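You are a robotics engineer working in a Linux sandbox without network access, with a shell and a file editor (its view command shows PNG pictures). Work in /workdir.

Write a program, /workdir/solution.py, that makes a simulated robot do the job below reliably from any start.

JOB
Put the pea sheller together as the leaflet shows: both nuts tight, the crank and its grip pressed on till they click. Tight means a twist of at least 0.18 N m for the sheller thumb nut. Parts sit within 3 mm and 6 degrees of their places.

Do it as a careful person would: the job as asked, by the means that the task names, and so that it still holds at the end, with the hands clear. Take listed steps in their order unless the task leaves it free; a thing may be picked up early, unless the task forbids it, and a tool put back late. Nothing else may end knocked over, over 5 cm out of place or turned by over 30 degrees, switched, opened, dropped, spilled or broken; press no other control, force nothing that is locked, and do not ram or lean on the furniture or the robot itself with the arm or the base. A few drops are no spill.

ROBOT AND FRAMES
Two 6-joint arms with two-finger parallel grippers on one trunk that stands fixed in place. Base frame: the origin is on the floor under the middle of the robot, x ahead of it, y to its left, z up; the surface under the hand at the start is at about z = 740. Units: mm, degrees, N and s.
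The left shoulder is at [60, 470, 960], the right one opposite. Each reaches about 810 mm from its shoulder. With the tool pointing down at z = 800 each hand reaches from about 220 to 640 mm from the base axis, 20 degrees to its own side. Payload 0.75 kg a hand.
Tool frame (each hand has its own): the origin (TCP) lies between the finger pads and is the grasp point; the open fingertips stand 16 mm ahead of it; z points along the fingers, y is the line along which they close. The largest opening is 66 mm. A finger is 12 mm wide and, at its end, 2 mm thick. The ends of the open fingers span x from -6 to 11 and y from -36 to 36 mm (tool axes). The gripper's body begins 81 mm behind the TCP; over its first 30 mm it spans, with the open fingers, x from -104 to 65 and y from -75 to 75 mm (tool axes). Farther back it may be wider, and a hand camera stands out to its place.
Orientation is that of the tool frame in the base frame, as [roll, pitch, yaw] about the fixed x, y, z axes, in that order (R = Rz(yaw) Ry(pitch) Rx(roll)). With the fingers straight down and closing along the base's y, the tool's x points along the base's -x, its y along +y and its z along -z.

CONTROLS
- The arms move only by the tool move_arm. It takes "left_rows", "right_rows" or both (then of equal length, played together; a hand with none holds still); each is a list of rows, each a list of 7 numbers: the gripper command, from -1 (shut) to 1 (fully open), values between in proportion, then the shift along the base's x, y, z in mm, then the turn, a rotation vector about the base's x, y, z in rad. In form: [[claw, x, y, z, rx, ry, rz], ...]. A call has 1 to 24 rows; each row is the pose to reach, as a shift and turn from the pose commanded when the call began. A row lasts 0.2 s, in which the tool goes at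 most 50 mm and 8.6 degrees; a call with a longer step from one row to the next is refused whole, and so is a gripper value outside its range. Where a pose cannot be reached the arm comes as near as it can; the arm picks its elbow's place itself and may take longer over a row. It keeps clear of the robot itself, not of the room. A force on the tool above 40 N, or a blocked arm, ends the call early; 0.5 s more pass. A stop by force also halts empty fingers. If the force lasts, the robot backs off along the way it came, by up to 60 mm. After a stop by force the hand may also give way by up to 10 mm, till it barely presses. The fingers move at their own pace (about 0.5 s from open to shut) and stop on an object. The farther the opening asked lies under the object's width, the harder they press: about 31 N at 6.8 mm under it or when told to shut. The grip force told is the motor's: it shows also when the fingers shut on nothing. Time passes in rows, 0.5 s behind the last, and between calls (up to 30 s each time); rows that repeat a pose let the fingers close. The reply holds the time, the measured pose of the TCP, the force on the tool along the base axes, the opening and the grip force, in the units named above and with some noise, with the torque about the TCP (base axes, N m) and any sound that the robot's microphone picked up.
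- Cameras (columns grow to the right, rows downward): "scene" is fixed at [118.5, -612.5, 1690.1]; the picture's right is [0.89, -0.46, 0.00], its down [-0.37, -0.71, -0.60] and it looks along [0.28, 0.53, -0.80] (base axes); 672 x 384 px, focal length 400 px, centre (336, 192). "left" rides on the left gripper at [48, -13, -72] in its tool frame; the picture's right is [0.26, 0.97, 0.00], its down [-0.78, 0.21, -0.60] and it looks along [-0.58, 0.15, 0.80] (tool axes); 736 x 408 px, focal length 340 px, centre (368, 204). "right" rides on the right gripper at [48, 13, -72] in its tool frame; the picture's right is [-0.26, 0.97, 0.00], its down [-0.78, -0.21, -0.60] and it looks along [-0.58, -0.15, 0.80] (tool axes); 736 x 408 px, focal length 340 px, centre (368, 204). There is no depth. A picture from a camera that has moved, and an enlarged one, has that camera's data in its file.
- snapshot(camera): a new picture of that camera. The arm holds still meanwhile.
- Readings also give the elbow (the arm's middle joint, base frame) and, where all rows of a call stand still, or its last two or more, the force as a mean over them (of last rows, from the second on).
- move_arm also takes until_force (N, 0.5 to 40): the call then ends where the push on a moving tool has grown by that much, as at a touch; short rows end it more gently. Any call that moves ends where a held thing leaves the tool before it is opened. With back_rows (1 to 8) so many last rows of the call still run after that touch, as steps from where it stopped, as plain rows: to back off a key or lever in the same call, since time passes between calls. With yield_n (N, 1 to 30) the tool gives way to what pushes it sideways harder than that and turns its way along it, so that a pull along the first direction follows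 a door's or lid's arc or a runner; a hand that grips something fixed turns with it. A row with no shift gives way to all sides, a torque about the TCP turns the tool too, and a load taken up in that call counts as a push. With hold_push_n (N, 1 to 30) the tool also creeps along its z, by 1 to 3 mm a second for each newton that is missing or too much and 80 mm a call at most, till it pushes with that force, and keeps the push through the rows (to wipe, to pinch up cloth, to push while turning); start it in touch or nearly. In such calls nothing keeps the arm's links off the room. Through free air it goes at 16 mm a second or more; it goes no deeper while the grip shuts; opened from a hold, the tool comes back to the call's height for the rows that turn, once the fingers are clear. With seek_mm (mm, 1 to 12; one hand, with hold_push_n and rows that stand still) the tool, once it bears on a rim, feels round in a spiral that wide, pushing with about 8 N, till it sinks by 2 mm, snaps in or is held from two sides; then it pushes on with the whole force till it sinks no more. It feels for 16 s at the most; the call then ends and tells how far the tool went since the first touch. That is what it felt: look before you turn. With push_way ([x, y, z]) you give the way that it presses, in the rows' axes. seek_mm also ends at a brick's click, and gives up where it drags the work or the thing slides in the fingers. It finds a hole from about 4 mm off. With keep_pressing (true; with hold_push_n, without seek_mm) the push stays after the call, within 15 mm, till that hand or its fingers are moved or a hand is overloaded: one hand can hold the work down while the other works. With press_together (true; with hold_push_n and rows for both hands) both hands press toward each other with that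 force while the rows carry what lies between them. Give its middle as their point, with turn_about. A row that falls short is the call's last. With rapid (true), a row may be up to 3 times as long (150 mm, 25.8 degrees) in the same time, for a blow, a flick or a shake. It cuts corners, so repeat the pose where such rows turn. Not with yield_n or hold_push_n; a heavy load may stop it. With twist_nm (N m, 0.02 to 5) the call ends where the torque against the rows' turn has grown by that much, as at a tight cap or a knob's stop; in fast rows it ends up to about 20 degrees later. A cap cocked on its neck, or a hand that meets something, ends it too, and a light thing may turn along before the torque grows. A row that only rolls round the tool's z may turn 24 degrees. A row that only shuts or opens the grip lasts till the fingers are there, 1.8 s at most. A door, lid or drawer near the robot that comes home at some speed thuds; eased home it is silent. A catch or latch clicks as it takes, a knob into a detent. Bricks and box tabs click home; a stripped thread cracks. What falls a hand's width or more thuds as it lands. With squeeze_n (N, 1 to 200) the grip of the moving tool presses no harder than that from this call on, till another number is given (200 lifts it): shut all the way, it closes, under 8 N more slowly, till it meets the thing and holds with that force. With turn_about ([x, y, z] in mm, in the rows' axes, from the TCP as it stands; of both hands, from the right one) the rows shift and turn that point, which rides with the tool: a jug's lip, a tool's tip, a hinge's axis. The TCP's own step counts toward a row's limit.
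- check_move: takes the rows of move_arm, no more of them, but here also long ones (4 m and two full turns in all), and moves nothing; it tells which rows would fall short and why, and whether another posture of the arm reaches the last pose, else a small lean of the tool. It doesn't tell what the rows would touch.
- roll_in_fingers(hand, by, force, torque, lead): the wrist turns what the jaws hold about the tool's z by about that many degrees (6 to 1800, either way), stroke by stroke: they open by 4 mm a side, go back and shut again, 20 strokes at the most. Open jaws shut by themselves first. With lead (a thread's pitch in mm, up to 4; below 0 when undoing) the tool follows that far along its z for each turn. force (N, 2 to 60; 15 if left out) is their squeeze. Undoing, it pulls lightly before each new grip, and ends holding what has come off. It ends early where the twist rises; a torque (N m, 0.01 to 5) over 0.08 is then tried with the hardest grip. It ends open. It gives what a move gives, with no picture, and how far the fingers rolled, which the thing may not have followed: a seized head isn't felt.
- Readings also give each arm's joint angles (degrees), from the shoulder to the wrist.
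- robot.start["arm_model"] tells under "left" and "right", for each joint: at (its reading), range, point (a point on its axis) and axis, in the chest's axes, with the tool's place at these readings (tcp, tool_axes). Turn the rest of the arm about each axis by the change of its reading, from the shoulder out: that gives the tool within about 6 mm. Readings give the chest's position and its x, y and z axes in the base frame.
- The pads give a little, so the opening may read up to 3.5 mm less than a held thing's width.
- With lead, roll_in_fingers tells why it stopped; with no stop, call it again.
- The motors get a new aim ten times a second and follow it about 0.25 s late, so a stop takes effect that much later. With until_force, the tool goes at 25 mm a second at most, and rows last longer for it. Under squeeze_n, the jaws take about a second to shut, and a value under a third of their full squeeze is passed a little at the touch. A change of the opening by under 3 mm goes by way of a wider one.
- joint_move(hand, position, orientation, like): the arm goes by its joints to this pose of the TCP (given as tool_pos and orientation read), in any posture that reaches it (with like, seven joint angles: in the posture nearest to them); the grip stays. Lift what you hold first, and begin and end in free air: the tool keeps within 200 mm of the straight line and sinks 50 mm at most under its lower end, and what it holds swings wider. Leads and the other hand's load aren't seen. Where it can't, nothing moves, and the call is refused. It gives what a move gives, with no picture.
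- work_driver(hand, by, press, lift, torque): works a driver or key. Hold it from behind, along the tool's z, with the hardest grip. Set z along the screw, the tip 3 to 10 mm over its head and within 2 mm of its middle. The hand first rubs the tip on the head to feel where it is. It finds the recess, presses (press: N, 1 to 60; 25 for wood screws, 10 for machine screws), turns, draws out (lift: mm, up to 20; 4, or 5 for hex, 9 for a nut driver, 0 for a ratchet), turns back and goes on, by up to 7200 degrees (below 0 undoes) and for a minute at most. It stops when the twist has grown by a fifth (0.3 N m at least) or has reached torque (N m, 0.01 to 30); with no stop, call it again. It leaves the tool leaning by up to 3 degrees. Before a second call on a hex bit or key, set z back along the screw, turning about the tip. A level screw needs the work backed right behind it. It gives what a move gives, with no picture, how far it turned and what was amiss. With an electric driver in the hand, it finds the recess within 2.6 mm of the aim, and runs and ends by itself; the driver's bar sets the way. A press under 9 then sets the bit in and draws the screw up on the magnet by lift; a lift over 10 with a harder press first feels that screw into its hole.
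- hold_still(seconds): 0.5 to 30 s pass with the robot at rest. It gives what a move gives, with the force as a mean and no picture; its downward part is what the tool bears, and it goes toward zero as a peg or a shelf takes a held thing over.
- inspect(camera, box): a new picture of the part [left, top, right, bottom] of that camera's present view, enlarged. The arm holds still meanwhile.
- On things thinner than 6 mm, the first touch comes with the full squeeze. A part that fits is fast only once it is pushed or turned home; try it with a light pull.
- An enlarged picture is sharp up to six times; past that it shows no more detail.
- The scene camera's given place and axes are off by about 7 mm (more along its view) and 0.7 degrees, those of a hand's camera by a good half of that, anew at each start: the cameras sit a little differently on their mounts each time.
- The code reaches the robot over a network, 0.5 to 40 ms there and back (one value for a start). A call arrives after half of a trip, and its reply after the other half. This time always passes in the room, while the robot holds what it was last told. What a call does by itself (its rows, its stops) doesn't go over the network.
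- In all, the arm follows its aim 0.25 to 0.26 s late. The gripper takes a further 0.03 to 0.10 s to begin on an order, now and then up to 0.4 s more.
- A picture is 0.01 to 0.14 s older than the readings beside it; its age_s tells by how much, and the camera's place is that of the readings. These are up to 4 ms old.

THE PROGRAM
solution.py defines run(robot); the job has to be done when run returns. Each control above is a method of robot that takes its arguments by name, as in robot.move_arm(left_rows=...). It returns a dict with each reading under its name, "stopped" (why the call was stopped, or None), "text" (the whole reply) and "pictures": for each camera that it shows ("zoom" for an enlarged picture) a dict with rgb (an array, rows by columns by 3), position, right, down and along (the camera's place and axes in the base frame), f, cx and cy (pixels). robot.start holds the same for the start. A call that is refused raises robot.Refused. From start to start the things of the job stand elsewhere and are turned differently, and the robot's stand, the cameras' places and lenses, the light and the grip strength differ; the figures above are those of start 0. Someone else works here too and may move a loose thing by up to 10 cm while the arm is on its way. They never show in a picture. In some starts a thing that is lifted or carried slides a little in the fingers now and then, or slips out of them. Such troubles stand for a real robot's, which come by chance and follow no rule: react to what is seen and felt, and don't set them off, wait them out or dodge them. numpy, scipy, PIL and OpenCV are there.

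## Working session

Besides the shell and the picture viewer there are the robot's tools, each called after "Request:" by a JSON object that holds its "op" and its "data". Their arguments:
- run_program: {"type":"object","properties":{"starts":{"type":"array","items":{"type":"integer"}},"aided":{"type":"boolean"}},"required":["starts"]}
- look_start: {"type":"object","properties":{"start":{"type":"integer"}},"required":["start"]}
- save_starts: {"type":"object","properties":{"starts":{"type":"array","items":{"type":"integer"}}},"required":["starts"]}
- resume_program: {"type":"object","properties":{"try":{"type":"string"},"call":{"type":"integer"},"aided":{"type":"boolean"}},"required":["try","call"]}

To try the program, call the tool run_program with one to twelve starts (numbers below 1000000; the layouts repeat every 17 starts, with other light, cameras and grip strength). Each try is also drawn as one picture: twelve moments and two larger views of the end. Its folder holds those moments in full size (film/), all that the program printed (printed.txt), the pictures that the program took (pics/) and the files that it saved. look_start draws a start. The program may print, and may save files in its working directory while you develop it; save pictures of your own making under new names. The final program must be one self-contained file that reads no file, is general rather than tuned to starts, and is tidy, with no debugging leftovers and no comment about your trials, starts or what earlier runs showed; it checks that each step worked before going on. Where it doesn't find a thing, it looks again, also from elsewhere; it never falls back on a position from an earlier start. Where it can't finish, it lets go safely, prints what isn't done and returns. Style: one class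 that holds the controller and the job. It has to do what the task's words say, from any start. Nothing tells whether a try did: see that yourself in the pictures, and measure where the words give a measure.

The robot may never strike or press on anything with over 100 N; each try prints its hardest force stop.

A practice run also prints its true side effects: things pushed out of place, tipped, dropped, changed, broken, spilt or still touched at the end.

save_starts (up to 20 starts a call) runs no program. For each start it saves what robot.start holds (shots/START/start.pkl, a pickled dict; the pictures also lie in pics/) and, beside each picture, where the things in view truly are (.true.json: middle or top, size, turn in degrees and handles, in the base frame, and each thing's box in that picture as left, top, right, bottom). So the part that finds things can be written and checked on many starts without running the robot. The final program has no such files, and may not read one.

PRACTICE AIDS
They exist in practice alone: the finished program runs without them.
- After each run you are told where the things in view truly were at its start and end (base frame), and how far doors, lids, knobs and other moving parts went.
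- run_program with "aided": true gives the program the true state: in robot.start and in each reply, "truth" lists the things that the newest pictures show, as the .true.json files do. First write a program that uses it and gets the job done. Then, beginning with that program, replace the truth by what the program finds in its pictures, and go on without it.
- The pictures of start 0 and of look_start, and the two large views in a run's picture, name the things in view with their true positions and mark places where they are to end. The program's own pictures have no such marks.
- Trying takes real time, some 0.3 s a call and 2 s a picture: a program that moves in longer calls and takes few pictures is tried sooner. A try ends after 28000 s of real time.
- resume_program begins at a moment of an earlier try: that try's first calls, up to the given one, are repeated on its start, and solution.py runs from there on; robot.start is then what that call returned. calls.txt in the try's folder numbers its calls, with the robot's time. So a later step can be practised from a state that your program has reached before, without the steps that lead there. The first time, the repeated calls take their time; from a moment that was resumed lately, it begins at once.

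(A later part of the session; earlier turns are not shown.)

```bash
cd /workdir && ls && wc -l src/*.py dev/*.py && cp -r src bak/src_$(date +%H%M) && cat build.py
```

```text
bak
build.py
dev
pics
runs
shots
solution.py
src
start0
tab.py
v
   231 src/a_geom.py
   263 src/b_shapes.py
   248 src/c_view.py
   150 src/d_kin.py
   214 src/e_arm.py
   137 src/f_plan.py
   315 src/g_find.py
   112 src/h_grasp.py
   227 src/i_handle.py
   223 src/j_job.py
    50 dev/bundle.py
    12 dev/crop.py
   100 dev/dbg.py
    28 dev/e1.py
    48 dev/e10.py
    31 dev/e11.py
    19 dev/e12.py
     9 dev/e13.py
    25 dev/e2.py
    51 dev/e3.py
    34 dev/e4.py
     7 dev/e5.py
    13 dev/e6.py
    18 dev/e7.py
    15 dev/e8.py
    28 dev/e9.py
    21 dev/kin.py
    64 dev/lib0.py
    11 dev/mont.py
     5 dev/mv.py
    14 dev/mv2.py
    11 dev/off.py
    16 dev/r5.py
    11 dev/sh.py
    70 dev/shapes_p.py
    10 dev/sim.py
     7 dev/sub.py
    16 dev/t1.py
    26 dev/t10.py
    15 dev/t11.py
     8 dev/t12.py
    18 dev/t13.py
    12 dev/t14.py
     4 dev/t15.py
    19 dev/t16.py
    11 dev/t17.py
    10 dev/t18.py
    12 dev/t19.py
    21 dev/t2.py
    20 dev/t20.py
    28 dev/t21.py
    28 dev/t3.py
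    10 dev/t4.py
    32 dev/t5.py
    41 dev/t6.py
    10 dev/t7.py
    16 dev/t8.py
    22 dev/t9.py
     8 dev/truth.py
    33 dev/vis.py
  3268 total
import sys,glob
src=''.join(open(f).read() for f in sorted(glob.glob('/workdir/src/*.py')))
for f in sys.argv[1:]: src+='\n\n'+open(f).read()
open('/workdir/solution.py','w').write(src); compile(src,'s','exec'); print(src.count('\n'),'lines')
```

```bash
cd /workdir && cat src/a_geom.py src/b_shapes.py
```

```text
"""Assembles the pea sheller with two arms, guided by the hand cameras.

The parts are described as solids.  Their poses are measured by fitting the
solids' edges to the pictures, and every part is set against the frame as the
same camera sees it, so the arms' own errors drop out.
"""
import collections
import functools
import itertools

import cv2
import numpy as np
from scipy.spatial import ConvexHull
from scipy.spatial.transform import Rotation

X, Y, Z = np.eye(3)


# ---------------------------------------------------------------- rigid motions

def unit(v):
    v = np.asarray(v, float)
    return v / np.maximum(np.linalg.norm(v, axis=-1, keepdims=True), 1e-12)


def rot(vector):
    return cv2.Rodrigues(np.asarray(vector, float))[0]


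def rotvec(matrix):
    return Rotation.from_matrix(matrix).as_rotvec()


def turn(axis, degrees):
    return rot(unit(axis) * np.radians(degrees))


def pose(position=(0, 0, 0), rotation=None):
    result = np.eye(4)
    result[:3, 3] = position
    if rotation is not None:
        result[:3, :3] = rotation
    return result


def spin(axis, degrees):
    return pose(rotation=turn(axis, degrees))


def inv(t):
    return pose(-t[:3, :3].T @ t[:3, 3], t[:3, :3].T)


def apply(t, points):
    return np.asarray(points, float) @ t[:3, :3].T + t[:3, 3]


def shifted(t, shift):
    return pose(t[:3, 3] + shift, t[:3, :3])


def nudge(t, twist):
    """The pose moved by a twist (turn in rad, shift in mm) in its own axes."""
    return t @ pose(twist[3:], rot(twist[:3]))


def offset(a, b):
    """The twist that nudges pose a to pose b."""
    d = inv(a) @ b
    return np.r_[rotvec(d[:3, :3]), d[:3, 3]]


def skew(v):
    return np.array([[0, -v[2], v[1]], [v[2], 0, -v[0]], [-v[1], v[0], 0.]])


def adjoint(t):
    """Takes a twist in the axes of t to the axes in which t is given."""
    r = t[:3, :3]
    return np.block([[r, np.zeros((3, 3))], [skew(t[:3, 3]) @ r, r]])


def angle(a, b):
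    return float(np.degrees(np.arccos(np.clip(unit(a) @ unit(b), -1, 1))))


def swing(a, b):
    """The shortest rotation that takes direction a to direction b."""
    axis = np.cross(a, b)
    return turn(axis if np.linalg.norm(axis) > 1e-9 else np.cross(a, (0.6, 0.8, 0)), angle(a, b))


def heading(v):
    return float(np.degrees(np.arctan2(v[1], v[0])))


def orthonormal(m):
    u, _, vt = np.linalg.svd(m)
    return u @ vt


def spread(degrees, mm):
    """A covariance of twists from standard deviations of turn and shift."""
    return np.diag(np.r_[np.radians(np.ones(3) * degrees), np.ones(3) * mm] ** 2)


# ---------------------------------------------------------------- solids

class Piece:
    """A convex solid with the straight edges, circles and cones that outline it."""

    def __init__(self, corners, lines=(), circles=(), cones=(), solid=True, trust=1.0):
        self.corners = np.array(corners, float)
        self.lines, self.circles, self.cones = list(lines), list(circles), list(cones)
        self.solid, self.trust = solid, trust


def loft(first, second, trust=1.0):
    first, second = np.array(first, float), np.array(second, float)
    lines = [*zip(first, second), *zip(first, np.roll(first, 1, 0)), *zip(second, np.roll(second, 1, 0))]
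    return [Piece(np.r_[first, second], lines, trust=trust)]


def slab(x, outline, trust=1.0):
    """An outline in y and z, drawn out along x."""
    return loft(*([(end, y, z) for y, z in outline] for end in x), trust=trust)


def box(x, y, z, trust=1.0):
    return slab(x, [(y[0], z[0]), (y[1], z[0]), (y[1], z[1]), (y[0], z[1])], trust)


def ring(centre, axis, radius, count):
    u = unit(np.cross(axis, X if abs(axis[0]) < 0.9 else Y))
    v = np.cross(axis, u)
    a = np.arange(count)[:, None] * 2 * np.pi / count
    return centre + radius * (np.cos(a) * u + np.sin(a) * v), np.cos(a) * v - np.sin(a) * u


def lathe(origin, axis, profile, trust=1.0):
    """A convex turned solid from (radius, height) pairs."""
    stations = [(np.array(origin, float) + axis * h, r) for r, h in profile]
    corners = np.vstack([ring(c, axis, r, 12)[0] for c, r in stations])
    return [Piece(corners, circles=[(c, axis, r) for c, r in stations],
                  cones=[(*a, *b) for a, b in zip(stations, stations[1:])], trust=trust)]


def rim(centre, axis, radius, trust=1.0):
    """The mouth of a hole."""
    return [Piece([centre], circles=[(np.array(centre, float), axis, radius)], solid=False, trust=trust)]


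class Shape:
    """A rigid thing made of pieces: its edges for fitting, its planes for rays and clearance."""

    def __init__(self, pieces, step=2.0):
        self.step = step
        self.pieces = pieces
        self.size_doubt = 1e-4
        self.solids = [p for p in pieces if p.solid]
        planes = [np.unique(ConvexHull(p.corners).equations.round(4), axis=0) for p in self.solids]
        self.starts = np.cumsum([0] + [len(p) for p in planes[:-1]])
        self.planes = np.vstack(planes).astype(np.float32)
        self.corners = np.vstack([p.corners for p in self.solids])
        self.cuts = np.cumsum([len(p.corners) for p in self.solids])[:-1]
        self.low, self.high = self.corners.min(0), self.corners.max(0)
        self.centre = (self.low + self.high) / 2
        self.radius = np.linalg.norm(self.corners - self.centre, axis=1).max()
        self.points, self.tangents, self.trust = self._creases()

    def _along(self, a, b):
        count = max(1, int(np.linalg.norm(b - a) / self.step))
        share = (np.arange(count)[:, None] + 0.5) / count
        return a + share * (b - a), np.tile(unit(b - a), (count, 1))

    def _creases(self):
        rows = []
        for piece in self.pieces:
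            for a, b in piece.lines:
                points, tangents = self._along(a, b)
                u = unit(np.cross(tangents[0], [0.31, 0.53, 0.79]))
                around = np.arange(16)[:, None] * np.pi / 8
                probes = points[:, None] + 0.3 * (np.cos(around) * u + np.sin(around) * np.cross(tangents[0], u))
                inside = (self.distance(probes.reshape(-1, 3)) < 0).reshape(-1, 16).sum(1)
                real = (inside < 16) & (inside != 8)
                rows.append(np.c_[points, tangents, np.full(len(points), piece.trust)][real])
            for centre, axis, radius in piece.circles:
                points, tangents = ring(centre, axis, radius, max(10, int(2 * np.pi * radius / self.step)))
                real = self.distance(points) > -0.2
                rows.append(np.c_[points, tangents, np.full(len(points), piece.trust)][real])
        rows = np.vstack(rows)
        rows = rows[np.sort(np.unique(rows[:, :3].round(1), axis=0, return_index=True)[1])]
        return rows[:, :3], rows[:, 3:6], rows[:, 6]

    def edges(self, eye):
        """Points, tangents and trust of the creases, and of round outlines as seen from eye."""
        rows = [(self.points, self.tangents, self.trust)]
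        for piece in self.pieces:
            for a, ra, b, rb in piece.cones:
                axis, length = unit(b - a), np.linalg.norm(b - a)
                height = (eye - a) @ axis
                side = eye - a - height * axis
                cos = (ra + (rb - ra) * height / length) / max(np.linalg.norm(side), 1e-6)
                if abs(cos) < 0.98 and length > 0.8 * self.step:
                    for sign in (-1, 1):
                        out = cos * unit(side) + sign * np.sqrt(1 - cos * cos) * np.cross(axis, unit(side))
                        points, tangents = self._along(a + ra * out, b + rb * out)
                        rows.append((points, tangents, np.full(len(points), 1.5 * piece.trust)))
        return [np.concatenate(column) for column in zip(*rows)]

    def distance(self, points):
        """A lower bound of each point's distance from the shape, below zero inside."""
        heights = np.asarray(points, np.float32) @ self.planes[:, :3].T + self.planes[:, 3]
        return np.maximum.reduceat(heights, self.starts, axis=1).min(1)

    def hides(self, eye, points, grow=-0.15):
        """Which of the points the shape, grown by that much, hides from eye."""
        rays = points - eye
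        share = np.clip(rays @ (self.centre - eye) / (rays * rays).sum(1), 0, 1)
        near = np.linalg.norm(eye + share[:, None] * rays - self.centre, axis=1) < self.radius + 2 * abs(grow)
        hidden = np.zeros(len(points), bool)
        if near.any():
            rate = rays[near].astype(np.float32) @ self.planes[:, :3].T
            rate[np.abs(rate) < 1e-7] = 1e-7
            at = (grow - self.planes[:, :3] @ eye - self.planes[:, 3]).astype(np.float32) / rate
            enter = np.maximum.reduceat(np.where(rate < 0, at, 0), self.starts, axis=1)
            leave = np.minimum.reduceat(np.where(rate > 0, at, 1), self.starts, axis=1)
            hidden[near] = (np.maximum(enter, 0) < np.minimum(leave, 1)).any(1)
        return hidden



# ---------------------------------------------------------------- the things

def studs():
    return [piece for x in (-62, 62) for piece in lathe((x, 20, 0), Z, [(3, 140.2), (3, 162.5), (1.2, 165)])]


def frame_shape():
    pieces = box((-77.4, 77.4), (-101.6, 101.6), (0, 10.5), 0.3) + studs()
    for side in (-1, 1):
        x = (side * 62 - 5.8, side * 62 + 5.8)
        pieces += box(x, (-28.9, 28.9), (10.5, 59.2))
        for end in (-1, 1):
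            pieces += box(x, (end * 11.15, end * 28.9), (59.2, 140.2))
            pieces += slab(x, [(end * 28.9, 39.5), (end * 52, 61.5), (end * 52, 69.4), (end * 28.9, 69.4)])
            pieces += lathe((side * 62, end * 42, 0), Z, [(2.9, 69.4), (2.9, 87.5), (1.2, 89.5)])
            pieces += box((side * 45.4, side * 48.9), (end * 36, end * 92.3), (10.5, 16.4), 0.5)
            pieces += box((-36, 36), (end * (64.1 + side * 31.7), end * (64.1 + side * 35.2)), (10.5, 16.4), 0.5)
    return Shape(pieces, 3.0)


def fork_shape():
    pieces = box((-6.7, 6.7), (-10.4, 10.4), (0, 8.7))
    for side in (-1, 1):
        pieces += box((-6.7, 6.7), (side * 5.6, side * 10.4), (8.7, 48.8))
        pieces += box((side * 6.7, side * 10), (-15, 15), (0, 8.7))
        for end in (-1, 1):
            pieces += box((side * 6.7, side * 10), (end * 5.6, end * 15), (8.7, 48.8))
    return Shape(pieces, 1.5)


def block_shape():
    pieces = box((-6.7, 6.7), (-10.4, 10.4), (0, 13.7)) + lathe((0, 0, 0), Z, [(3.5, 13.7), (3.5, 22.6), (2.3, 24.1)])
    return Shape(pieces + box((-10, -6.7), (-15, 15), (0, 13.7)) + box((6.7, 10), (-15, 15), (0, 13.7)), 1.2)


def roller_shape(driven):
    pieces = lathe((0, 0, 0), Z, [(13.5, -36.2), (15, -34.7), (15, 34.7), (13.5, 36.2)])
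    for side, end in ((-1, 76.2), (1, 82 if driven else 76.2)):
        pieces += lathe((0, 0, 0), side * Z, [(7.5, 36.2), (7.5, 51.5)])
        pieces += lathe((0, 0, 0), side * Z, [(5, 51.5), (5, end)])
    return Shape(pieces + (lathe((0, 0, 0), Z, [(3.9, 82), (3.9, 98.8), (2.5, 100.2)]) if driven else []))


def guide_shape():
    pieces = box((-25, 25), (-20, 20), (11.5, 14.5)) + box((-55, 55), (-3.9, 3.9), (0, 11.5))
    for side in (-1, 1):
        pieces += box((side * 22.2, side * 25), (-20, 20), (14.5, 28.5))
        pieces += lathe((side * 62, 0, 0), Z, [(7.9, 0), (7.9, 11)])
        pieces += rim((side * 62, 0, 11), Z, 3.6) + rim((side * 62, 0, 0), Z, 3.6)
    return Shape(pieces)


def catcher_shape():
    pieces = box((-42.5, 42.5), (-29, 29), (0, 3.2))
    for side in (-1, 1):
        pieces += box((side * 39.7, side * 42.5), (-29, 29), (3.2, 29.3))
        pieces += box((-39.7, 39.7), (side * 26.2, side * 29), (3.2, 29.3))
    return Shape(pieces, 2.5)


def bridge_shape():
    pieces = box((-74, 74), (-26.1, 28.8), (0, 8)) + box((-29.5, 29.5), (-5.8, 5.8), (8, 23.5), 0.5)
    for x, z in itertools.product((-62, 62), (0, 8)):
        pieces += rim((x, 20, z), Z, 3.7, 1.5)
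    return Shape(pieces, 2.5)


def crank_shape():
    pieces = lathe((0, 0, 0), Z, [(12, 0), (12, 21.3), (11, 22.3)]) + box((10, 44), (-6.7, 6.7), (0, 7.9))
    pieces += lathe((52, 0, 0), Z, [(10, 0), (10, 8.9)]) + lathe((52, 0, 0), Z, [(3.5, 8.9), (3.5, 27.4), (2.5, 28.4)])
    return Shape(pieces + rim((0, 0, 0), Z, 4.5), 1.5)


def grip_shape():
    pieces = lathe((0, 0, 0), Z, [(9.5, 0), (9.5, 22)]) + rim((0, 0, 0), Z, 4)
    return Shape(pieces + lathe((0, 0, 0), Z, [(9.5, 22), (11, 28.3), (10.9, 34.8), (6.9, 40)]), 1.2)


def nut_shape():
    pieces = lathe((0, 0, 0), Z, [(7.3, 0), (7.3, 5.7)]) + lathe((0, 0, 0), Z, [(13.55, 5.7), (13.55, 16.3), (13.1, 17)])
    return Shape(pieces + rim((0, 0, 17), Z, 4.1) + rim((0, 0, 0), Z, 4.1), 1.2)


def spring_shape():
    pieces = lathe((0, 0, 0), Z, [(6.7, 0.3), (6.7, 17.5)])
    return Shape(pieces + rim((0, 0, 17.5), Z, 4) + rim((0, 0, 0.3), Z, 4), 1.0)


@functools.cache
def finger_shape(width):
    """The two fingers in the tool's axes."""
    pieces = []
    for side in (-1, 1):
        def cut(z, x0, x1):
            inner, outer = (side * (width / 2 - 0.34 + slope * (15 - z)) for slope in (0.0975, 0.408))
            return [(x0, inner, z), (x1, inner, z), (x1, outer + side * 0.05, z), (x0, outer + side * 0.05, z)]
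        tip, front, rear = (loft(cut(15, -0.5, 9.8), cut(-2.4, -6.6, 13.5)),
                            loft(cut(-2.4, 3.3, 13.5), cut(-30, 8.9, 19.4)),
                            loft(cut(-2.4, -6.6, 3.3), cut(-30, -16.2, -6.3)))
        tip[0].lines, front[0].lines, rear[0].lines = tip[0].lines[:8], front[0].lines[:4], rear[0].lines[:4]
        root = loft(cut(-30, -16.2, 19.4), cut(-60, -26, 29))
        root[0].lines = []
        pieces += tip + front + rear + root
    return Shape(pieces, 1.5)


@functools.cache
def hand_balls(width):
    """Points with radii that cover a gripper, in the tool's axes."""
    balls = []
    for back in (0, 3, 6.5, 10, 14, 18, 23, 28, 33, 39, 46, 54, 63, 74, 86):
        radius = max(0.0, (back - 25) * 0.08)
        rear, front = max(-0.5 - 0.35 * back, -26), min(9.8 + 0.27 * back, 29)
        inner, outer = (width / 2 + min(slope * back, most) for slope, most in ((0.09, 6), (0.41, 27)))
        for x in np.linspace(rear + radius, front - radius, 4 if back < 12 else 6):
            for y in np.linspace(inner + radius, outer + 0.3 - radius, 1 + (back > 1) + (back > 25)):
                balls += [(x, side * y, 15.5 - back, radius) for side in (-1, 1)]
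    balls += [(x, y, -96, 15) for x in (-12, 12) for y in range(-64, 65, 16)]
    balls += [(x, y, z, 18) for x in (-45, -68, -90) for y in (-12, 12) for z in (-104, -128)]
    balls += [(x, 0, z, radius) for x, z, radius in ((56, -76, 24), (40, -100, 20), (0, -135, 42), (0, -190, 45))]
    return np.array(balls)


Pinch = collections.namedtuple("Pinch", "point axis width cost pads", defaults=(0.0, ((3.5, 0, 10), (3.5, 0, 12.5))))
Grasp = collections.namedtuple("Grasp", "tool width cost")


class Kind:
    """A sort of part: its shape and paints, how it lies, and where the fingers may pinch it.

    It looks the same after a turn about its z by 360 / order degrees, and end for end if reversible.
    Ups are the directions in it that may point up when it lies; it is put down with the first one up.
    The tilt of a vague part can't be read from its edges, so that part is taken to lie flat."""

    def __init__(self, name, shape, paints, order, ups=(Z,), pinches=(), reversible=False, vague=False):
        self.name, self.shape, self.paints, self.ups = name, shape, paints.split(), ups
        self.order, self.reversible, self.vague = order, reversible, vague
        self.twins = np.array([spin(Z, a) @ pose(shape.centre) @ spin(X, flip) @ pose(-shape.centre)
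                               for flip in (0, 180)[:1 + reversible] for a in np.arange(order) * 360 / order])
        self.pinches = [Pinch(*pinch) for pinch in pinches]
        if pinches:
            shape.size_doubt = 0.05 if vague else 0.006

    def grasps(self):
        """The tool poses, in the part, from which nothing but the pads touches it."""
        result = []
        for pinch in self.pinches:
            balls = hand_balls(pinch.width + 2)
            balls = np.vstack([balls - (0, 0, back, 0) for back in (0, 8, 20)])
            for degrees, side, pad in itertools.product(range(0, 360, 15), (1, -1), pinch.pads):
                way = turn(pinch.axis, degrees) @ (-Z if abs(pinch.axis[2]) < 0.5 else X)
                rotation = np.c_[np.cross(side * pinch.axis, way), side * pinch.axis, way]
                tool = pose(pinch.point - rotation @ pad, rotation)
                if (not any(np.abs(self.twins @ tool - grasp.tool).max((1, 2)).min() < 0.01 for grasp in result)
                        and (self.shape.distance(apply(tool, balls[:, :3])) - balls[:, 3]).min() > 0.3):
                    result.append(Grasp(tool, pinch.width, pinch.cost + pinch.pads.index(pad) ** 2))
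        return result

    def attitudes(self, ups, step):
        """Rotations that turn those directions up, with headings about step degrees apart."""
        result = []
        for up in ups:
            span = 360 / self.order if abs(up[2]) > 0.999 else 180 if self.reversible and abs(up[2]) < 0.01 else 360
            result += [turn(Z, a) @ swing(up, Z) for a in np.linspace(0, span, max(1, int(span / step)), endpoint=False)]
        return result

    def leanings(self, most, step):
        """Directions in the part, step degrees apart, that lie within most degrees of one of its ups."""
        directions = [turn(Z, a) @ turn(Y, polar) @ Z for polar in np.arange(0, 91 if self.reversible else 181, step)
                      for a in np.arange(0, 360 / self.order, step / max(np.sin(np.radians(polar)), 0.01))]
        ups = [twin[:3, :3] @ up for twin in self.twins for up in self.ups]
        return [d for d in directions if 1 < min(angle(d, up) for up in ups) <= most]


ROUND = 24
FRAME = Kind("frame", frame_shape(), "blue", 2)
WHITE_CATCHER, YELLOW_CATCHER = (
    Kind(name, catcher_shape(), paint, 2, (Z, -Z, Y), [((0, 27.6, 20), Y, 2.8), ((41.1, 0, 20), X, 2.8, 0.5), ((0, 0, 12), Y, 58, 4)])
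    for name, paint in (("white pea catcher", "grey"), ("yellow hull catcher", "gold")))
FORK = Kind("bearing fork", fork_shape(), "gold", 2, (Z, X, Y, -Z),
            [((0, 10.3, 40), X, 20), ((0, 10.3, 24), X, 20, 2), ((8, 0, 40), Y, 30, 2), ((8, 0, 26), Y, 30, 2.5)])
GREEN_ROLLER, CREAM_ROLLER = (
    Kind(name, roller_shape(driven), paints, ROUND, (X,), [((0, 0, z), Y, 30, abs(z) / 12) for z in (0, -11, 11, -22, 22)], not driven)
    for name, paints, driven in (("green roller", "green grey", True), ("cream roller", "grey", False)))
BLOCK = Kind("pressure block", block_shape(), "grey", 2, (Z, X, Y),
             [((0, 0, 10), X, 20), ((0, 7, 8), X, 20, 1.5), ((8, 0, 8), Y, 30, 3),
              *(((0, 0, 20.5), turn(Z, a) @ X, 7, 5, ((3.5, 0, 13.5),)) for a in (30, 60, 120, 150))])
SPRING = Kind("spring", spring_shape(), "grey", ROUND, (Z, X),
              [((0, 0, 11), Y, 13.4, 0, ((3.5, 0, 10), (3.5, 0, 12.5), (3.5, 0, 14)))], reversible=True, vague=True)
GUIDE = Kind("pod guide", guide_shape(), "grey", 2, (Z, -Z),
             [((0, 0, 21), X, 50), ((23.6, 0, 24), X, 2.8, 2), ((39, 0, 7), Y, 7.8, 3)])
BRIDGE = Kind("bridge", bridge_shape(), "blue", 1, (Z, -Z),
              [((0, 0, 16), Y, 12), ((18, 0, 16), Y, 12, 2), ((-18, 0, 16), Y, 12, 2), ((0, 1.35, 5), Y, 54.9, 5)])
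NUT = Kind("thumb nut", nut_shape(), "gold", ROUND, (Z, X, -Z), [((0, 0, 11.3), Y, 26.6, 0, ((3.5, 0, 9.2), (3.5, 0, 11.5)))])
CRANK = Kind("crank", crank_shape(), "red grey", 1, (Z, Y, -Y, -Z),
             [((0, 0, 13), Y, 24), ((0, 0, 16), X, 24, 2), ((0, 0, 11.2), Z, 22.3, 3)])
GRIP = Kind("crank grip", grip_shape(), "grey", ROUND, (Z, X, -Z), [((0, 0, 16), Y, 19), ((0, 0, 31), Y, 22, 2)])
KIT = [GREEN_ROLLER, CREAM_ROLLER, BRIDGE, WHITE_CATCHER, YELLOW_CATCHER, CRANK, GRIP, *2 * [GUIDE, FORK, BLOCK, NUT, SPRING]]

BOARD = Shape(box((-160, 160), (-135, 135), (0, 9)), 50)
BOARD_RIM = Shape(box((152.5, 160), (-135, 135), (9, 37)), 50)
CRADLES = Shape(box((-13, 13), (-68, -56), (-17, 3)) + box((-13, 13), (56, 68), (-17, 3)), 50)
LEAFLET = Shape(loft(*([(0, y, 0), (190, y, 0), (160, y, 290), (156, y, 290)] for y in (-212, 212))), 50)


class Seat:
    """A part's place on the frame.

    Coming along way, the part is lined up from lift mm off and meets the seat's mouth that far from its place.
    It stands proud by so many mm till it is screwed or pressed home."""

    def __init__(self, kind, position, mouth, lift=None, rotation=None, way=-Z, proud=0.0):
        self.kind, self.place, self.way = kind, pose(position, rotation), way
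        self.mouth, self.lift, self.proud = mouth, lift or mouth + 15, proud
        self.thing = None


def leaflet_steps():
    level = turn(Y, 90)
    return [[Seat(WHITE_CATCHER, (0, -64.1, 10.5), 6), Seat(YELLOW_CATCHER, (0, 64.1, 10.5), 6)],
            [Seat(FORK, (x, 0, 59.2), 81) for x in (-62, 62)],
            [Seat(GREEN_ROLLER, (0, 0, 73), 42.5, 82, level)],
            [Seat(CREAM_ROLLER, (0, 0, 103), 12.5, 52, level)],
            [Seat(BLOCK, (x, 0, 108), 32.2) for x in (-62, 62)],
            [Seat(SPRING, (x, 0, 121.7), 10.4, 28) for x in (-62, 62)],
            [Seat(GUIDE, (0, y, 69.4), 20.1) for y in (-42, 42)],
            [Seat(BRIDGE, (0, 0, 140.2), 24.8)],
            [Seat(NUT, (x, 20, 148.2), 16.8, proud=6) for x in (-62, 62)],
            [Seat(CRANK, (82, 0, 73), 18.2, None, level, -X, 6)],
            [Seat(GRIP, (91, 0, 21), 19.5, None, level, -X, 6)]]


class Thing:
    """A part: where it is believed to be, how surely, and how well the last picture showed it.

    Merit tells how closely edges and outline agreed, support how much of the picture that explained."""

    def __init__(self, kind, place, covariance=None, view=None, merit=0.0, support=0.0):
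        self.kind, self.shape = kind, kind.shape
        self.pose, self.covariance, self.view = place, covariance, view
        self.merit, self.support, self.sightings, self.seat = merit, support, 1, None

    @property
    def centre(self):
        return apply(self.pose, self.shape.centre)

    @property
    def corners(self):
        return apply(self.pose, self.shape.corners)

    def square(self):
        """Turns the pose of a round part about its axis so that its y lies level."""
        if self.kind.order == ROUND and abs(self.pose[2, 2]) < 0.99:
            roll = spin(Z, heading(self.pose[2, :2]))
            self.pose, self.covariance = self.pose @ roll, adjoint(roll.T) @ self.covariance @ adjoint(roll.T).T

    def absorb(self, place, covariance):
        """Weighs in another estimate of the pose."""
        gain = self.covariance @ np.linalg.inv(self.covariance + covariance)
        self.pose = nudge(self.pose, gain @ offset(self.pose, place))
        self.covariance = self.covariance - gain @ self.covariance
```

```bash
cd /workdir && cat src/c_view.py src/d_kin.py
```

```text
# ---------------------------------------------------------------- pictures

PAINTS = [("wood", 0.05, 0.02), ("wood", -0.05, 0.01), ("grey", -0.15, -0.22), ("gold", 0.13, 0.36), ("gold", 0.03, 0.62),
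          ("red", 0.63, -0.12), ("blue", -0.46, -0.45), ("green", -0.6, 0.1), ("cloth", 0.45, 0.2), ("cloth", -0.5, -0.22)]


def chroma(rgb):
    """Log ratios of red to green and of green to blue, which shadows hardly change."""
    logs = np.log(cv2.GaussianBlur(np.asarray(rgb, np.float32), (0, 0), 0.7) + 5)
    return logs[..., :2] - logs[..., 1:]


def wood_colour(rgb):
    colours = chroma(rgb)
    return np.median(colours[(colours > (0.06, 0.15)).all(2) & (np.mean(rgb, 2) > 50)], axis=0)


class Fit:
    """A fitted pose, what the picture tells about it, and what share of how much edge agreed."""

    def __init__(self, place, information=None, score=0.0, length=0.0):
        self.pose, self.score, self.length = place, score, length
        self.information = np.zeros((6, 6)) if information is None else information


class View:
    """One picture with the pose of its camera; finds shapes in it by their edges."""

    def __init__(self, picture, camera, wood=(0.17, 0.31)):
        self.rgb, self.wood = np.asarray(picture["rgb"]), np.float32(wood)
        self.f, self.middle = picture["f"], np.array([picture["cx"], picture["cy"]]) - 0.5
        self.camera = camera
        self.size = np.array(self.rgb.shape[1::-1])
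        self.fingers = []
        self._levels = {}

    def tone(self):
        """Log brightness and two stretched colour differences, so that shadows count for little."""
        r, g, b = np.log(self.rgb.astype(np.float32) + 12).transpose(2, 0, 1)
        return cv2.GaussianBlur(np.dstack([(r + g + b) / 3, 1.5 * (r - g), 1.5 * (g - b)]), (0, 0), 0.8)

    def labels(self):
        """For each pixel, the nearest of the PAINTS."""
        u, v = (chroma(self.rgb) - self.wood).transpose(2, 0, 1)
        return np.argmin([(u - a) ** 2 + (v - b) ** 2 for _, a, b in PAINTS], axis=0).astype(np.uint8)

    def painted(self, paints):
        return np.array([name in paints for name, _, _ in PAINTS])[self.labels]

    @property
    def eye(self):
        return self.camera[:3, 3]

    def project(self, points):
        p = apply(inv(self.camera), points)
        return self.middle + self.f * p[..., :2] / np.maximum(p[..., 2:], 1)

    def ray(self, pixel):
        return unit(self.camera[:3, :3] @ np.r_[(np.asarray(pixel) - self.middle) / self.f, 1])

    def on_level(self, pixel, height):
        ray = self.ray(pixel)
        return self.eye + ray * (height - self.eye[2]) / min(ray[2], -0.05)

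    def scale(self, point):
        """Pixels to the millimetre at a point."""
        return self.f / max((point - self.eye) @ self.camera[:3, 2], 20)

    def unhidden(self, points, others, fingers=True):
        seen = np.ones(len(points), bool)
        for bodies, grow in ((others, -0.15), (self.fingers if fingers else (), 0.4)):
            for shape, place in bodies:
                back = inv(place)
                seen[seen] = ~shape.hides(apply(back, self.eye), apply(back, points[seen]), grow)
        return seen

    def visible(self, shape, place, others=(), most=700, fingers=True):
        """The edge samples of a shape that the picture should show, and the length they stand for."""
        eye = apply(inv(place), self.eye)
        points, tangents, trust = shape.edges(eye)
        pixels = self.project(apply(place, points))
        keep = np.flatnonzero(((pixels > 3) & (pixels < self.size - 4)).all(1))
        stride = 1 + len(keep) // (3 * most)
        keep = keep[::stride]
        keep = keep[~shape.hides(eye, points[keep])]
        keep = keep[self.unhidden(apply(place, points[keep]), others, fingers)]
        keep = keep[np.abs((unit(points[keep] - eye) * tangents[keep]).sum(1)) < 0.98]
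        length = trust[keep].sum() * stride * shape.step
        keep = keep[::1 + len(keep) // most]
        return points[keep], tangents[keep], trust[keep], length

    def normals(self, place, points, tangents):
        pixels = self.project(apply(place, points))
        along = unit(self.project(apply(place, points + 0.1 * tangents)) - pixels)
        return pixels, np.c_[-along[:, 1], along[:, 0]]

    def jacobian(self, place, points, normals):
        """How far each edge moves across itself, in pixels, for a twist of the shape."""
        local = inv(self.camera) @ place
        p = apply(local, points)
        pull = np.c_[normals, -(normals * p[:, :2]).sum(1) / p[:, 2]] * (self.f / p[:, 2:]) @ local[:3, :3]
        return np.c_[np.cross(points, pull), pull]

    def across(self, pixels, normals, reach, expected):
        """Distance along each normal to the likeliest edge in the picture, and its strength."""
        steps = np.arange(-reach - 2, reach + 3, dtype=np.float32)
        line = pixels[:, None] + steps[None, :, None] * normals[:, None]
        along = np.c_[normals[:, 1], -normals[:, 0]][:, None]
        tones = sum(cv2.remap(self.tone, (line + k * along).astype(np.float32), None, cv2.INTER_LINEAR,
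                              borderMode=cv2.BORDER_REPLICATE) for k in (-1.5, 0, 1.5)) / 3
        slope = np.linalg.norm(tones[:, 2:] - tones[:, :-2], axis=2)
        left, mid, right = slope[:, :-2], slope[:, 1:-1], slope[:, 2:]
        strength = np.where((mid >= left) & (mid > right), mid ** 2 / (mid ** 2 + 0.09 ** 2), 0)
        best = (strength * np.exp(-0.5 * (steps[2:-2] / expected) ** 2)).argmax(1)
        row = np.arange(len(best))
        a, b, c = left[row, best], mid[row, best], right[row, best]
        fine = np.clip(0.5 * (a - c) / np.minimum(a - 2 * b + c, -1e-6), -0.5, 0.5)
        return best - reach + fine, strength[row, best]

    def _oriented(self, level):
        """Edge strength in eight directions, in the picture shrunk level times."""
        if level not in self._levels:
            tone = cv2.resize(self.tone, None, fx=1 / level, fy=1 / level, interpolation=cv2.INTER_AREA)
            gx, gy = (cv2.Sobel(tone, cv2.CV_32F, *d) / 4 for d in ((1, 0), (0, 1)))
            xx, yy, xy = (gx * gx).sum(2), (gy * gy).sum(2), (gx * gy).sum(2)
            energy = xx + yy + 0.1 ** 2
            maps = []
            for a in np.arange(8) * np.pi / 8:
                part = np.maximum((xx - yy) * np.cos(2 * a) + 2 * xy * np.sin(2 * a), 0) / energy
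                maps.append(cv2.GaussianBlur(part * part, (0, 0), 0.7))
            self._levels[level] = np.array(maps)
        return self._levels[level]

    def slide(self, shape, place, reach, others=(), most=250, fingers=True):
        """Shifts a shape across the picture, by up to reach mm, to where its edges agree best."""
        centre = apply(place, shape.centre)
        scale = self.scale(centre)
        level = int(np.clip(round(min(reach * scale / 14, shape.radius * scale / 14)), 1, 6))
        points, tangents, trust, _ = self.visible(shape, place, others, most, fingers)
        if len(points) < 8:
            return place, 0.0
        pixels, normals = self.normals(place, points, tangents)
        maps, n = self._oriented(level), int(np.ceil(reach * scale / level))
        spots = np.round((pixels + 0.5) / level - 0.5).astype(int)
        bins = np.round(np.arctan2(normals[:, 1], normals[:, 0]) * 8 / np.pi).astype(int) % 8
        span = np.arange(-n, n + 1)
        rows = np.clip(spots[:, 1, None] + span, 0, maps.shape[1] - 1)
        columns = np.clip(spots[:, 0, None] + span, 0, maps.shape[2] - 1)
        votes = np.tensordot(trust / trust.sum(), maps[bins[:, None, None], rows[:, :, None], columns[:, None]], 1)
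        votes *= 1 - 0.1 * (span[:, None] ** 2 + span ** 2) / n ** 2
        row, column = np.unravel_index(votes.argmax(), votes.shape)
        return self.moved(place, centre, level * np.array([span[column], span[row]])), float(votes.max())

    def moved(self, place, centre, pixels):
        """A pose shifted across the picture by that many pixels."""
        seen = self.eye + self.ray(self.project(centre) + pixels) * np.linalg.norm(centre - self.eye)
        return shifted(place, seen - centre)

    def outline(self, bodies, corner=(0, 0), zoom=1.0, size=None):
        """The pixels that bodies cover, in the picture or in a scaled part of it."""
        mask = np.zeros(self.size[::-1] if size is None else size, np.uint8)
        for shape, place in bodies:
            pixels = np.clip((self.project(apply(place, shape.corners)) - corner) * zoom * 16, -1e6, 1e6).astype(np.int32)
            for piece in np.split(pixels, shape.cuts):
                cv2.fillConvexPoly(mask, cv2.convexHull(piece), 1, shift=4)
        return mask

    def covered(self, bodies, margin=2):
        """The pixels taken by the fingers and by those bodies."""
        return cv2.dilate(self.outline([*self.fingers, *bodies]), np.ones((2 * margin + 1,) * 2)) > 0

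    def evidence(self, paints, bodies):
        """1 where the picture shows those paints, -1 where it doesn't, 0 where a body may hide them."""
        return np.where(self.covered(bodies), 0, 2 * self.painted(paints).astype(np.float32) - 1)

    def match(self, shape, places, evidence, reach=0.0, fineness=20):
        """Shifts poses that share a centre to where their outlines suit the evidence; gives them with scores."""
        centre = apply(places[0], shape.centre)
        middle = self.project(centre)
        extent = max(np.abs(self.project(apply(place, shape.corners)) - middle).max() for place in places[::1 + len(places) // 40])
        zoom = min(1.0, 1.2 * fineness / extent)
        half, slack = int(1.1 * extent * zoom) + 4, int(reach * self.scale(centre) * zoom)
        warp = np.c_[zoom * np.eye(2), half + slack - zoom * middle]
        patch = cv2.warpAffine(cv2.blur(evidence, (int(1 / zoom) | 1,) * 2), warp, (2 * (half + slack) + 1,) * 2)
        result = []
        for place in places:
            inside = self.outline([(shape, place)], middle - half / zoom, zoom, (2 * half + 1,) * 2).astype(np.float32)
            around = cv2.dilate(inside, np.ones((1 + 2 * (fineness // 10),) * 2)) - inside
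            scores = cv2.matchTemplate(patch, inside / max(inside.sum(), 1) - around / max(around.sum(), 1), cv2.TM_CCORR)
            _, best, _, spot = cv2.minMaxLoc(scores)
            result.append((best / 2, place, (np.array(spot) - slack) / zoom))
        result.sort(key=lambda entry: -entry[0])
        return [(score, self.moved(place, centre, pixels)) for score, place, pixels in result[:40]]

    def blobs(self, bodies, height, open_share=0.6):
        """Patches of paint amid wood, apart from the bodies: paint, place at that height, extent in mm."""
        hidden, wood = self.covered(bodies, 3), self.painted(["wood"])
        hidden[[0, 1, -2, -1]] = hidden[:, [0, 1, -2, -1]] = True
        result = []
        for paint in ("green", "red", "blue", "gold", "grey"):
            mask = cv2.morphologyEx((self.painted([paint]) & ~hidden).astype(np.uint8), cv2.MORPH_OPEN, np.ones((3, 3)))
            _, labels, stats, middles = cv2.connectedComponentsWithStats(mask)
            for k in sorted(np.flatnonzero(stats[1:, 4] > 30) + 1, key=lambda k: -stats[k, 4]):
                point = self.on_level(middles[k], height)
                scale = self.scale(point)
                around = (cv2.dilate((labels == k).astype(np.uint8), np.ones((9, 9))) > 0) & (labels != k)
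                if (stats[k, 4] > 70 * scale ** 2 and 1 - hidden[around].mean() > open_share
                        and wood[around & ~hidden].mean() > 0.35):
                    result.append((paint, point, max(stats[k, 2:4]) / scale))
        return result

    def shows(self, points, others=(), margin=15):
        """Which of the points lie well inside the picture with nothing in front of them."""
        pixels = self.project(points)
        return ((pixels > margin) & (pixels < self.size - margin)).all(1) & self.unhidden(points, others)

    def fit(self, shape, place, covariance, others=(), prior=None, reach=2.5, rounds=9, fingers=True):
        """Refines a pose whose edges lie within reach mm; covariance tells how sure the prior is.

        The shape may grow a little, so that an error in its size isn't taken for depth."""
        prior = place if prior is None else prior
        stiffness = np.diag(np.r_[np.zeros(6), shape.size_doubt ** -2])
        stiffness[:6, :6] = np.linalg.inv(covariance)
        scale = self.scale(apply(place, shape.centre))
        noise, growth = np.hypot(0.5, 0.12 * scale), 0.0
        widths = np.geomspace(max(reach * scale / 2, 2 * noise), 1.5 * noise, rounds)
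        for k, width in enumerate(widths):
            if k % 3 == 0:
                nominal, tangents, trust, length = self.visible(shape, place, others, fingers=fingers)
                if len(nominal) < 10:
                    return Fit(place)
            points = nominal + growth * (nominal - shape.centre)
            pixels, normals = self.normals(place, points, tangents)
            gaps, strength = self.across(pixels, normals, int(2.5 * width) + 1, 1.3 * width)
            jacobian = self.jacobian(place, points, normals)
            jacobian = np.c_[jacobian, (jacobian[:, 3:] * (nominal - shape.centre)).sum(1)]
            pull, change = np.r_[offset(place, prior), -growth], np.zeros(7)
            share = min(1.0, 40 / len(points)) / noise ** 2
            for _ in range(3):
                weights = trust * strength / (1 + ((gaps - jacobian @ change) / width) ** 2) ** 2
                information = share * (jacobian.T * weights) @ jacobian
                change = np.linalg.solve(information + stiffness, share * jacobian.T @ (weights * gaps) + stiffness @ pull)
            place, growth = nudge(place, change[:6]), growth + change[6]
        agree = strength * np.exp(-0.5 * ((gaps - jacobian @ change) / (1.5 * noise)) ** 2)
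        information = information - np.outer(information[6], information[6]) / (information + stiffness)[6, 6]
        return Fit(place, information[:6, :6], float(trust @ agree / trust.sum()), length)

# ---------------------------------------------------------------- arms

LINKS = np.array([(0, 0, 0), (59.5, 0, 300), (0, 0, 200), (0, 0, 100), (0, 0, 105), (0, 0, 94.8)])
AXES = np.array([Z, Y, Y, Z, Y, Z])
LOWEST = np.array([-170, -95, 27, -168, 8, -169.])
HIGHEST = np.array([170, 69, 165, 168, 119, 169.])
JERKINESS = np.array([0.07, 0.15, 0.14, 0.2, 0.14, 0.2])
OPENING = 66.0


def wrapped(degrees):
    return (degrees + 180) % 360 - 180


class Arm:
    """The geometry of one arm and what is known about its state; angles are in degrees."""

    def __init__(self, name, start):
        self.name = name
        self.side = 1 if name == "left" else -1
        self.signs = np.where(AXES[:, 2] > 0, -self.side, 1)
        self.shoulder = self.told_shoulder = np.array(start["chest position"]) + (60, 470 * self.side, 0)
        self.offsets = np.zeros(6)
        self.errors = slice(0, 15) if name == "left" else slice(15, 30)
        tool, camera = self.told_tool(start), self.told_camera(start["pictures"][name])
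        self.told_mount = pose((48.3, -12.8 * self.side, -72.4), tool[:3, :3].T @ camera[:3, :3])
        self.told_bias = camera[:3, 3] - (tool @ self.told_mount)[:3, 3]
        self.mount = self.told_mount
        self.wood = wood_colour(start["pictures"][name]["rgb"])
        self.read(start)
        self.aim = self.told_joints + (0, -0.6, -0.1, 0, 0, 0)
        self.sag = np.array([0, 0.1, 0, 0, 0, 0])
        self.claw = 1.0
        self.load = None
        self.hold = None
        self.pinched = None

    def told_tool(self, reply):
        rotation = Rotation.from_euler("xyz", reply[self.name + "_orientation"], degrees=True)
        return pose(reply[self.name + "_tool_pos"], rotation.as_matrix())

    @staticmethod
    def told_camera(picture):
        axes = np.array([picture["right"], picture["down"], picture["along"]]).T
        return pose(picture["position"], orthonormal(axes))

    def read(self, reply):
        self.told_joints = np.delete(reply[self.name + "_joint angles"], 2) * self.signs
        self.match(self.told_tool(reply))
        self.width = reply[self.name + "_width"]
        self.force = np.array(reply[self.name + "_contact_force"])

    def match(self, told_tool):
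        """Refines the rounded joint readings by the finer reading of the tool's pose."""
        weights = np.r_[1500, 1500, 1500, 15, 15, 15]
        told_tool = shifted(told_tool, self.shoulder - self.told_shoulder)
        for _ in range(2):
            jacobian = self.jacobian(self.told_joints) * weights[:, None]
            gap = offset(self.forward(self.told_joints), told_tool) * weights
            self.told_joints = self.told_joints + np.linalg.solve(jacobian.T @ jacobian + np.eye(6), jacobian.T @ gap)

    @property
    def joints(self):
        return self.told_joints + self.offsets

    @property
    def tool(self):
        return self.forward(self.joints)

    def chain(self, joints):
        """The pose of the far end of each link."""
        joints = np.radians(joints)
        result, current = [], pose(self.shoulder)
        for j, (axis, link) in enumerate(zip(AXES, LINKS)):
            k = skew(axis)
            a = joints[..., j, None, None]
            step = np.zeros(joints.shape[:-1] + (4, 4))
            step[..., :3, :3] = np.eye(3) + np.sin(a) * k + (1 - np.cos(a)) * (k @ k)
            step[..., :3, 3], step[..., 3, 3] = step[..., :3, :3] @ link, 1
            current = current @ step
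            result.append(current)
        return result

    def forward(self, joints):
        return self.chain(joints)[-1]

    def jacobian(self, joints):
        """The twist of the tool, in its own axes, for a degree of each joint."""
        chain = self.chain(joints)
        back = inv(chain[-1])
        columns = [adjoint(back @ end @ pose(-link))[:, :3] @ axis for end, axis, link in zip(chain, AXES, LINKS)]
        return np.radians(np.array(columns).T)

    def inverse(self, tools):
        """Joint angles for tool poses, with the wrist always bent the same way; NaN if out of reach."""
        upper, bend = np.hypot(*LINKS[1, ::2]), np.arctan2(*LINKS[1, ::2])
        fore, hand = LINKS[2:4, 2].sum(), LINKS[4:, 2].sum()
        wrist = tools[..., :3, 3] - hand * tools[..., :3, 2] - self.shoulder
        span, out = np.linalg.norm(wrist, axis=-1), np.hypot(wrist[..., 0], wrist[..., 1])
        with np.errstate(invalid="ignore"):
            elbow = np.arccos((span ** 2 - upper ** 2 - fore ** 2) / (2 * upper * fore)) + bend
            lean = np.arccos((span ** 2 + upper ** 2 - fore ** 2) / (2 * upper * span))
        waist, lift = np.arctan2(wrist[..., 1], wrist[..., 0]), np.arctan2(out, wrist[..., 2]) - lean - bend
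        joints = np.zeros(span.shape + (6,))
        joints[..., :3] = np.degrees(np.stack([waist, lift, elbow], -1))
        m = np.swapaxes(self.chain(joints)[2][..., :3, :3], -1, -2) @ tools[..., :3, :3]
        joints[..., 3] = np.degrees(np.arctan2(m[..., 1, 2], m[..., 0, 2]))
        joints[..., 4] = np.degrees(np.arccos(np.clip(m[..., 2, 2], -1, 1)))
        joints[..., 5] = np.degrees(np.arctan2(m[..., 2, 1], -m[..., 2, 0]))
        return joints

    def lead(self, joints, way):
        """How far the aims must lie from the joints to move them forward (1), back (-1) or not at all (0)."""
        reach = np.linalg.norm((self.forward(joints)[..., :3, 3] - self.shoulder)[..., :2], axis=-1)
        friction = np.multiply.outer(np.ones_like(reach), [0.08, 0, 0.36, 0.1, 0.27, 0.1])
        friction[..., 1] = 0.45 + 0.0017 * reach
        return self.sag + friction * (way - np.eye(6)[1])

    def aims(self, path):
        """The aims that lead the joints along a path, and the way in which each joint moves last."""
        stuck, ways = self.joints, [np.zeros(6)]
        for joints in path:
            moving = np.abs(joints - stuck) > JERKINESS / 3
            ways.append(np.where(moving, np.sign(joints - stuck), ways[-1]))
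            stuck = np.where(moving, joints, stuck)
        return path - self.offsets + self.lead(path, np.array(ways[1:])), ways[-1]

    def learn_sag(self, ways):
        """After a move in free air, the aim of a joint that moved lies at the edge of its friction, any other within it."""
        excess = self.aim - self.told_joints - self.lead(self.joints, 0)
        friction = self.lead(self.joints, 1) - self.lead(self.joints, 0)
        self.sag = self.sag + np.where(ways, 0.8 * (excess - ways * friction), excess - np.clip(excess, -friction, friction))

    @staticmethod
    def slack(joints):
        """Degrees to the nearest limit, a stretched elbow or wrist included; below zero if out of reach."""
        return np.nan_to_num(np.minimum(joints - LOWEST, HIGHEST - joints).min(-1), nan=-99)

    def trace(self, tools, first):
        """The joint angles along tool poses, going on from first, for as long as they can be followed."""
        path, previous = [], first
        for tool in tools:
            joints = self.inverse(tool)
            if self.slack(joints) < -4 or np.abs(joints - previous).max() > 25:
                break
            path.append(joints)
            previous = joints
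```

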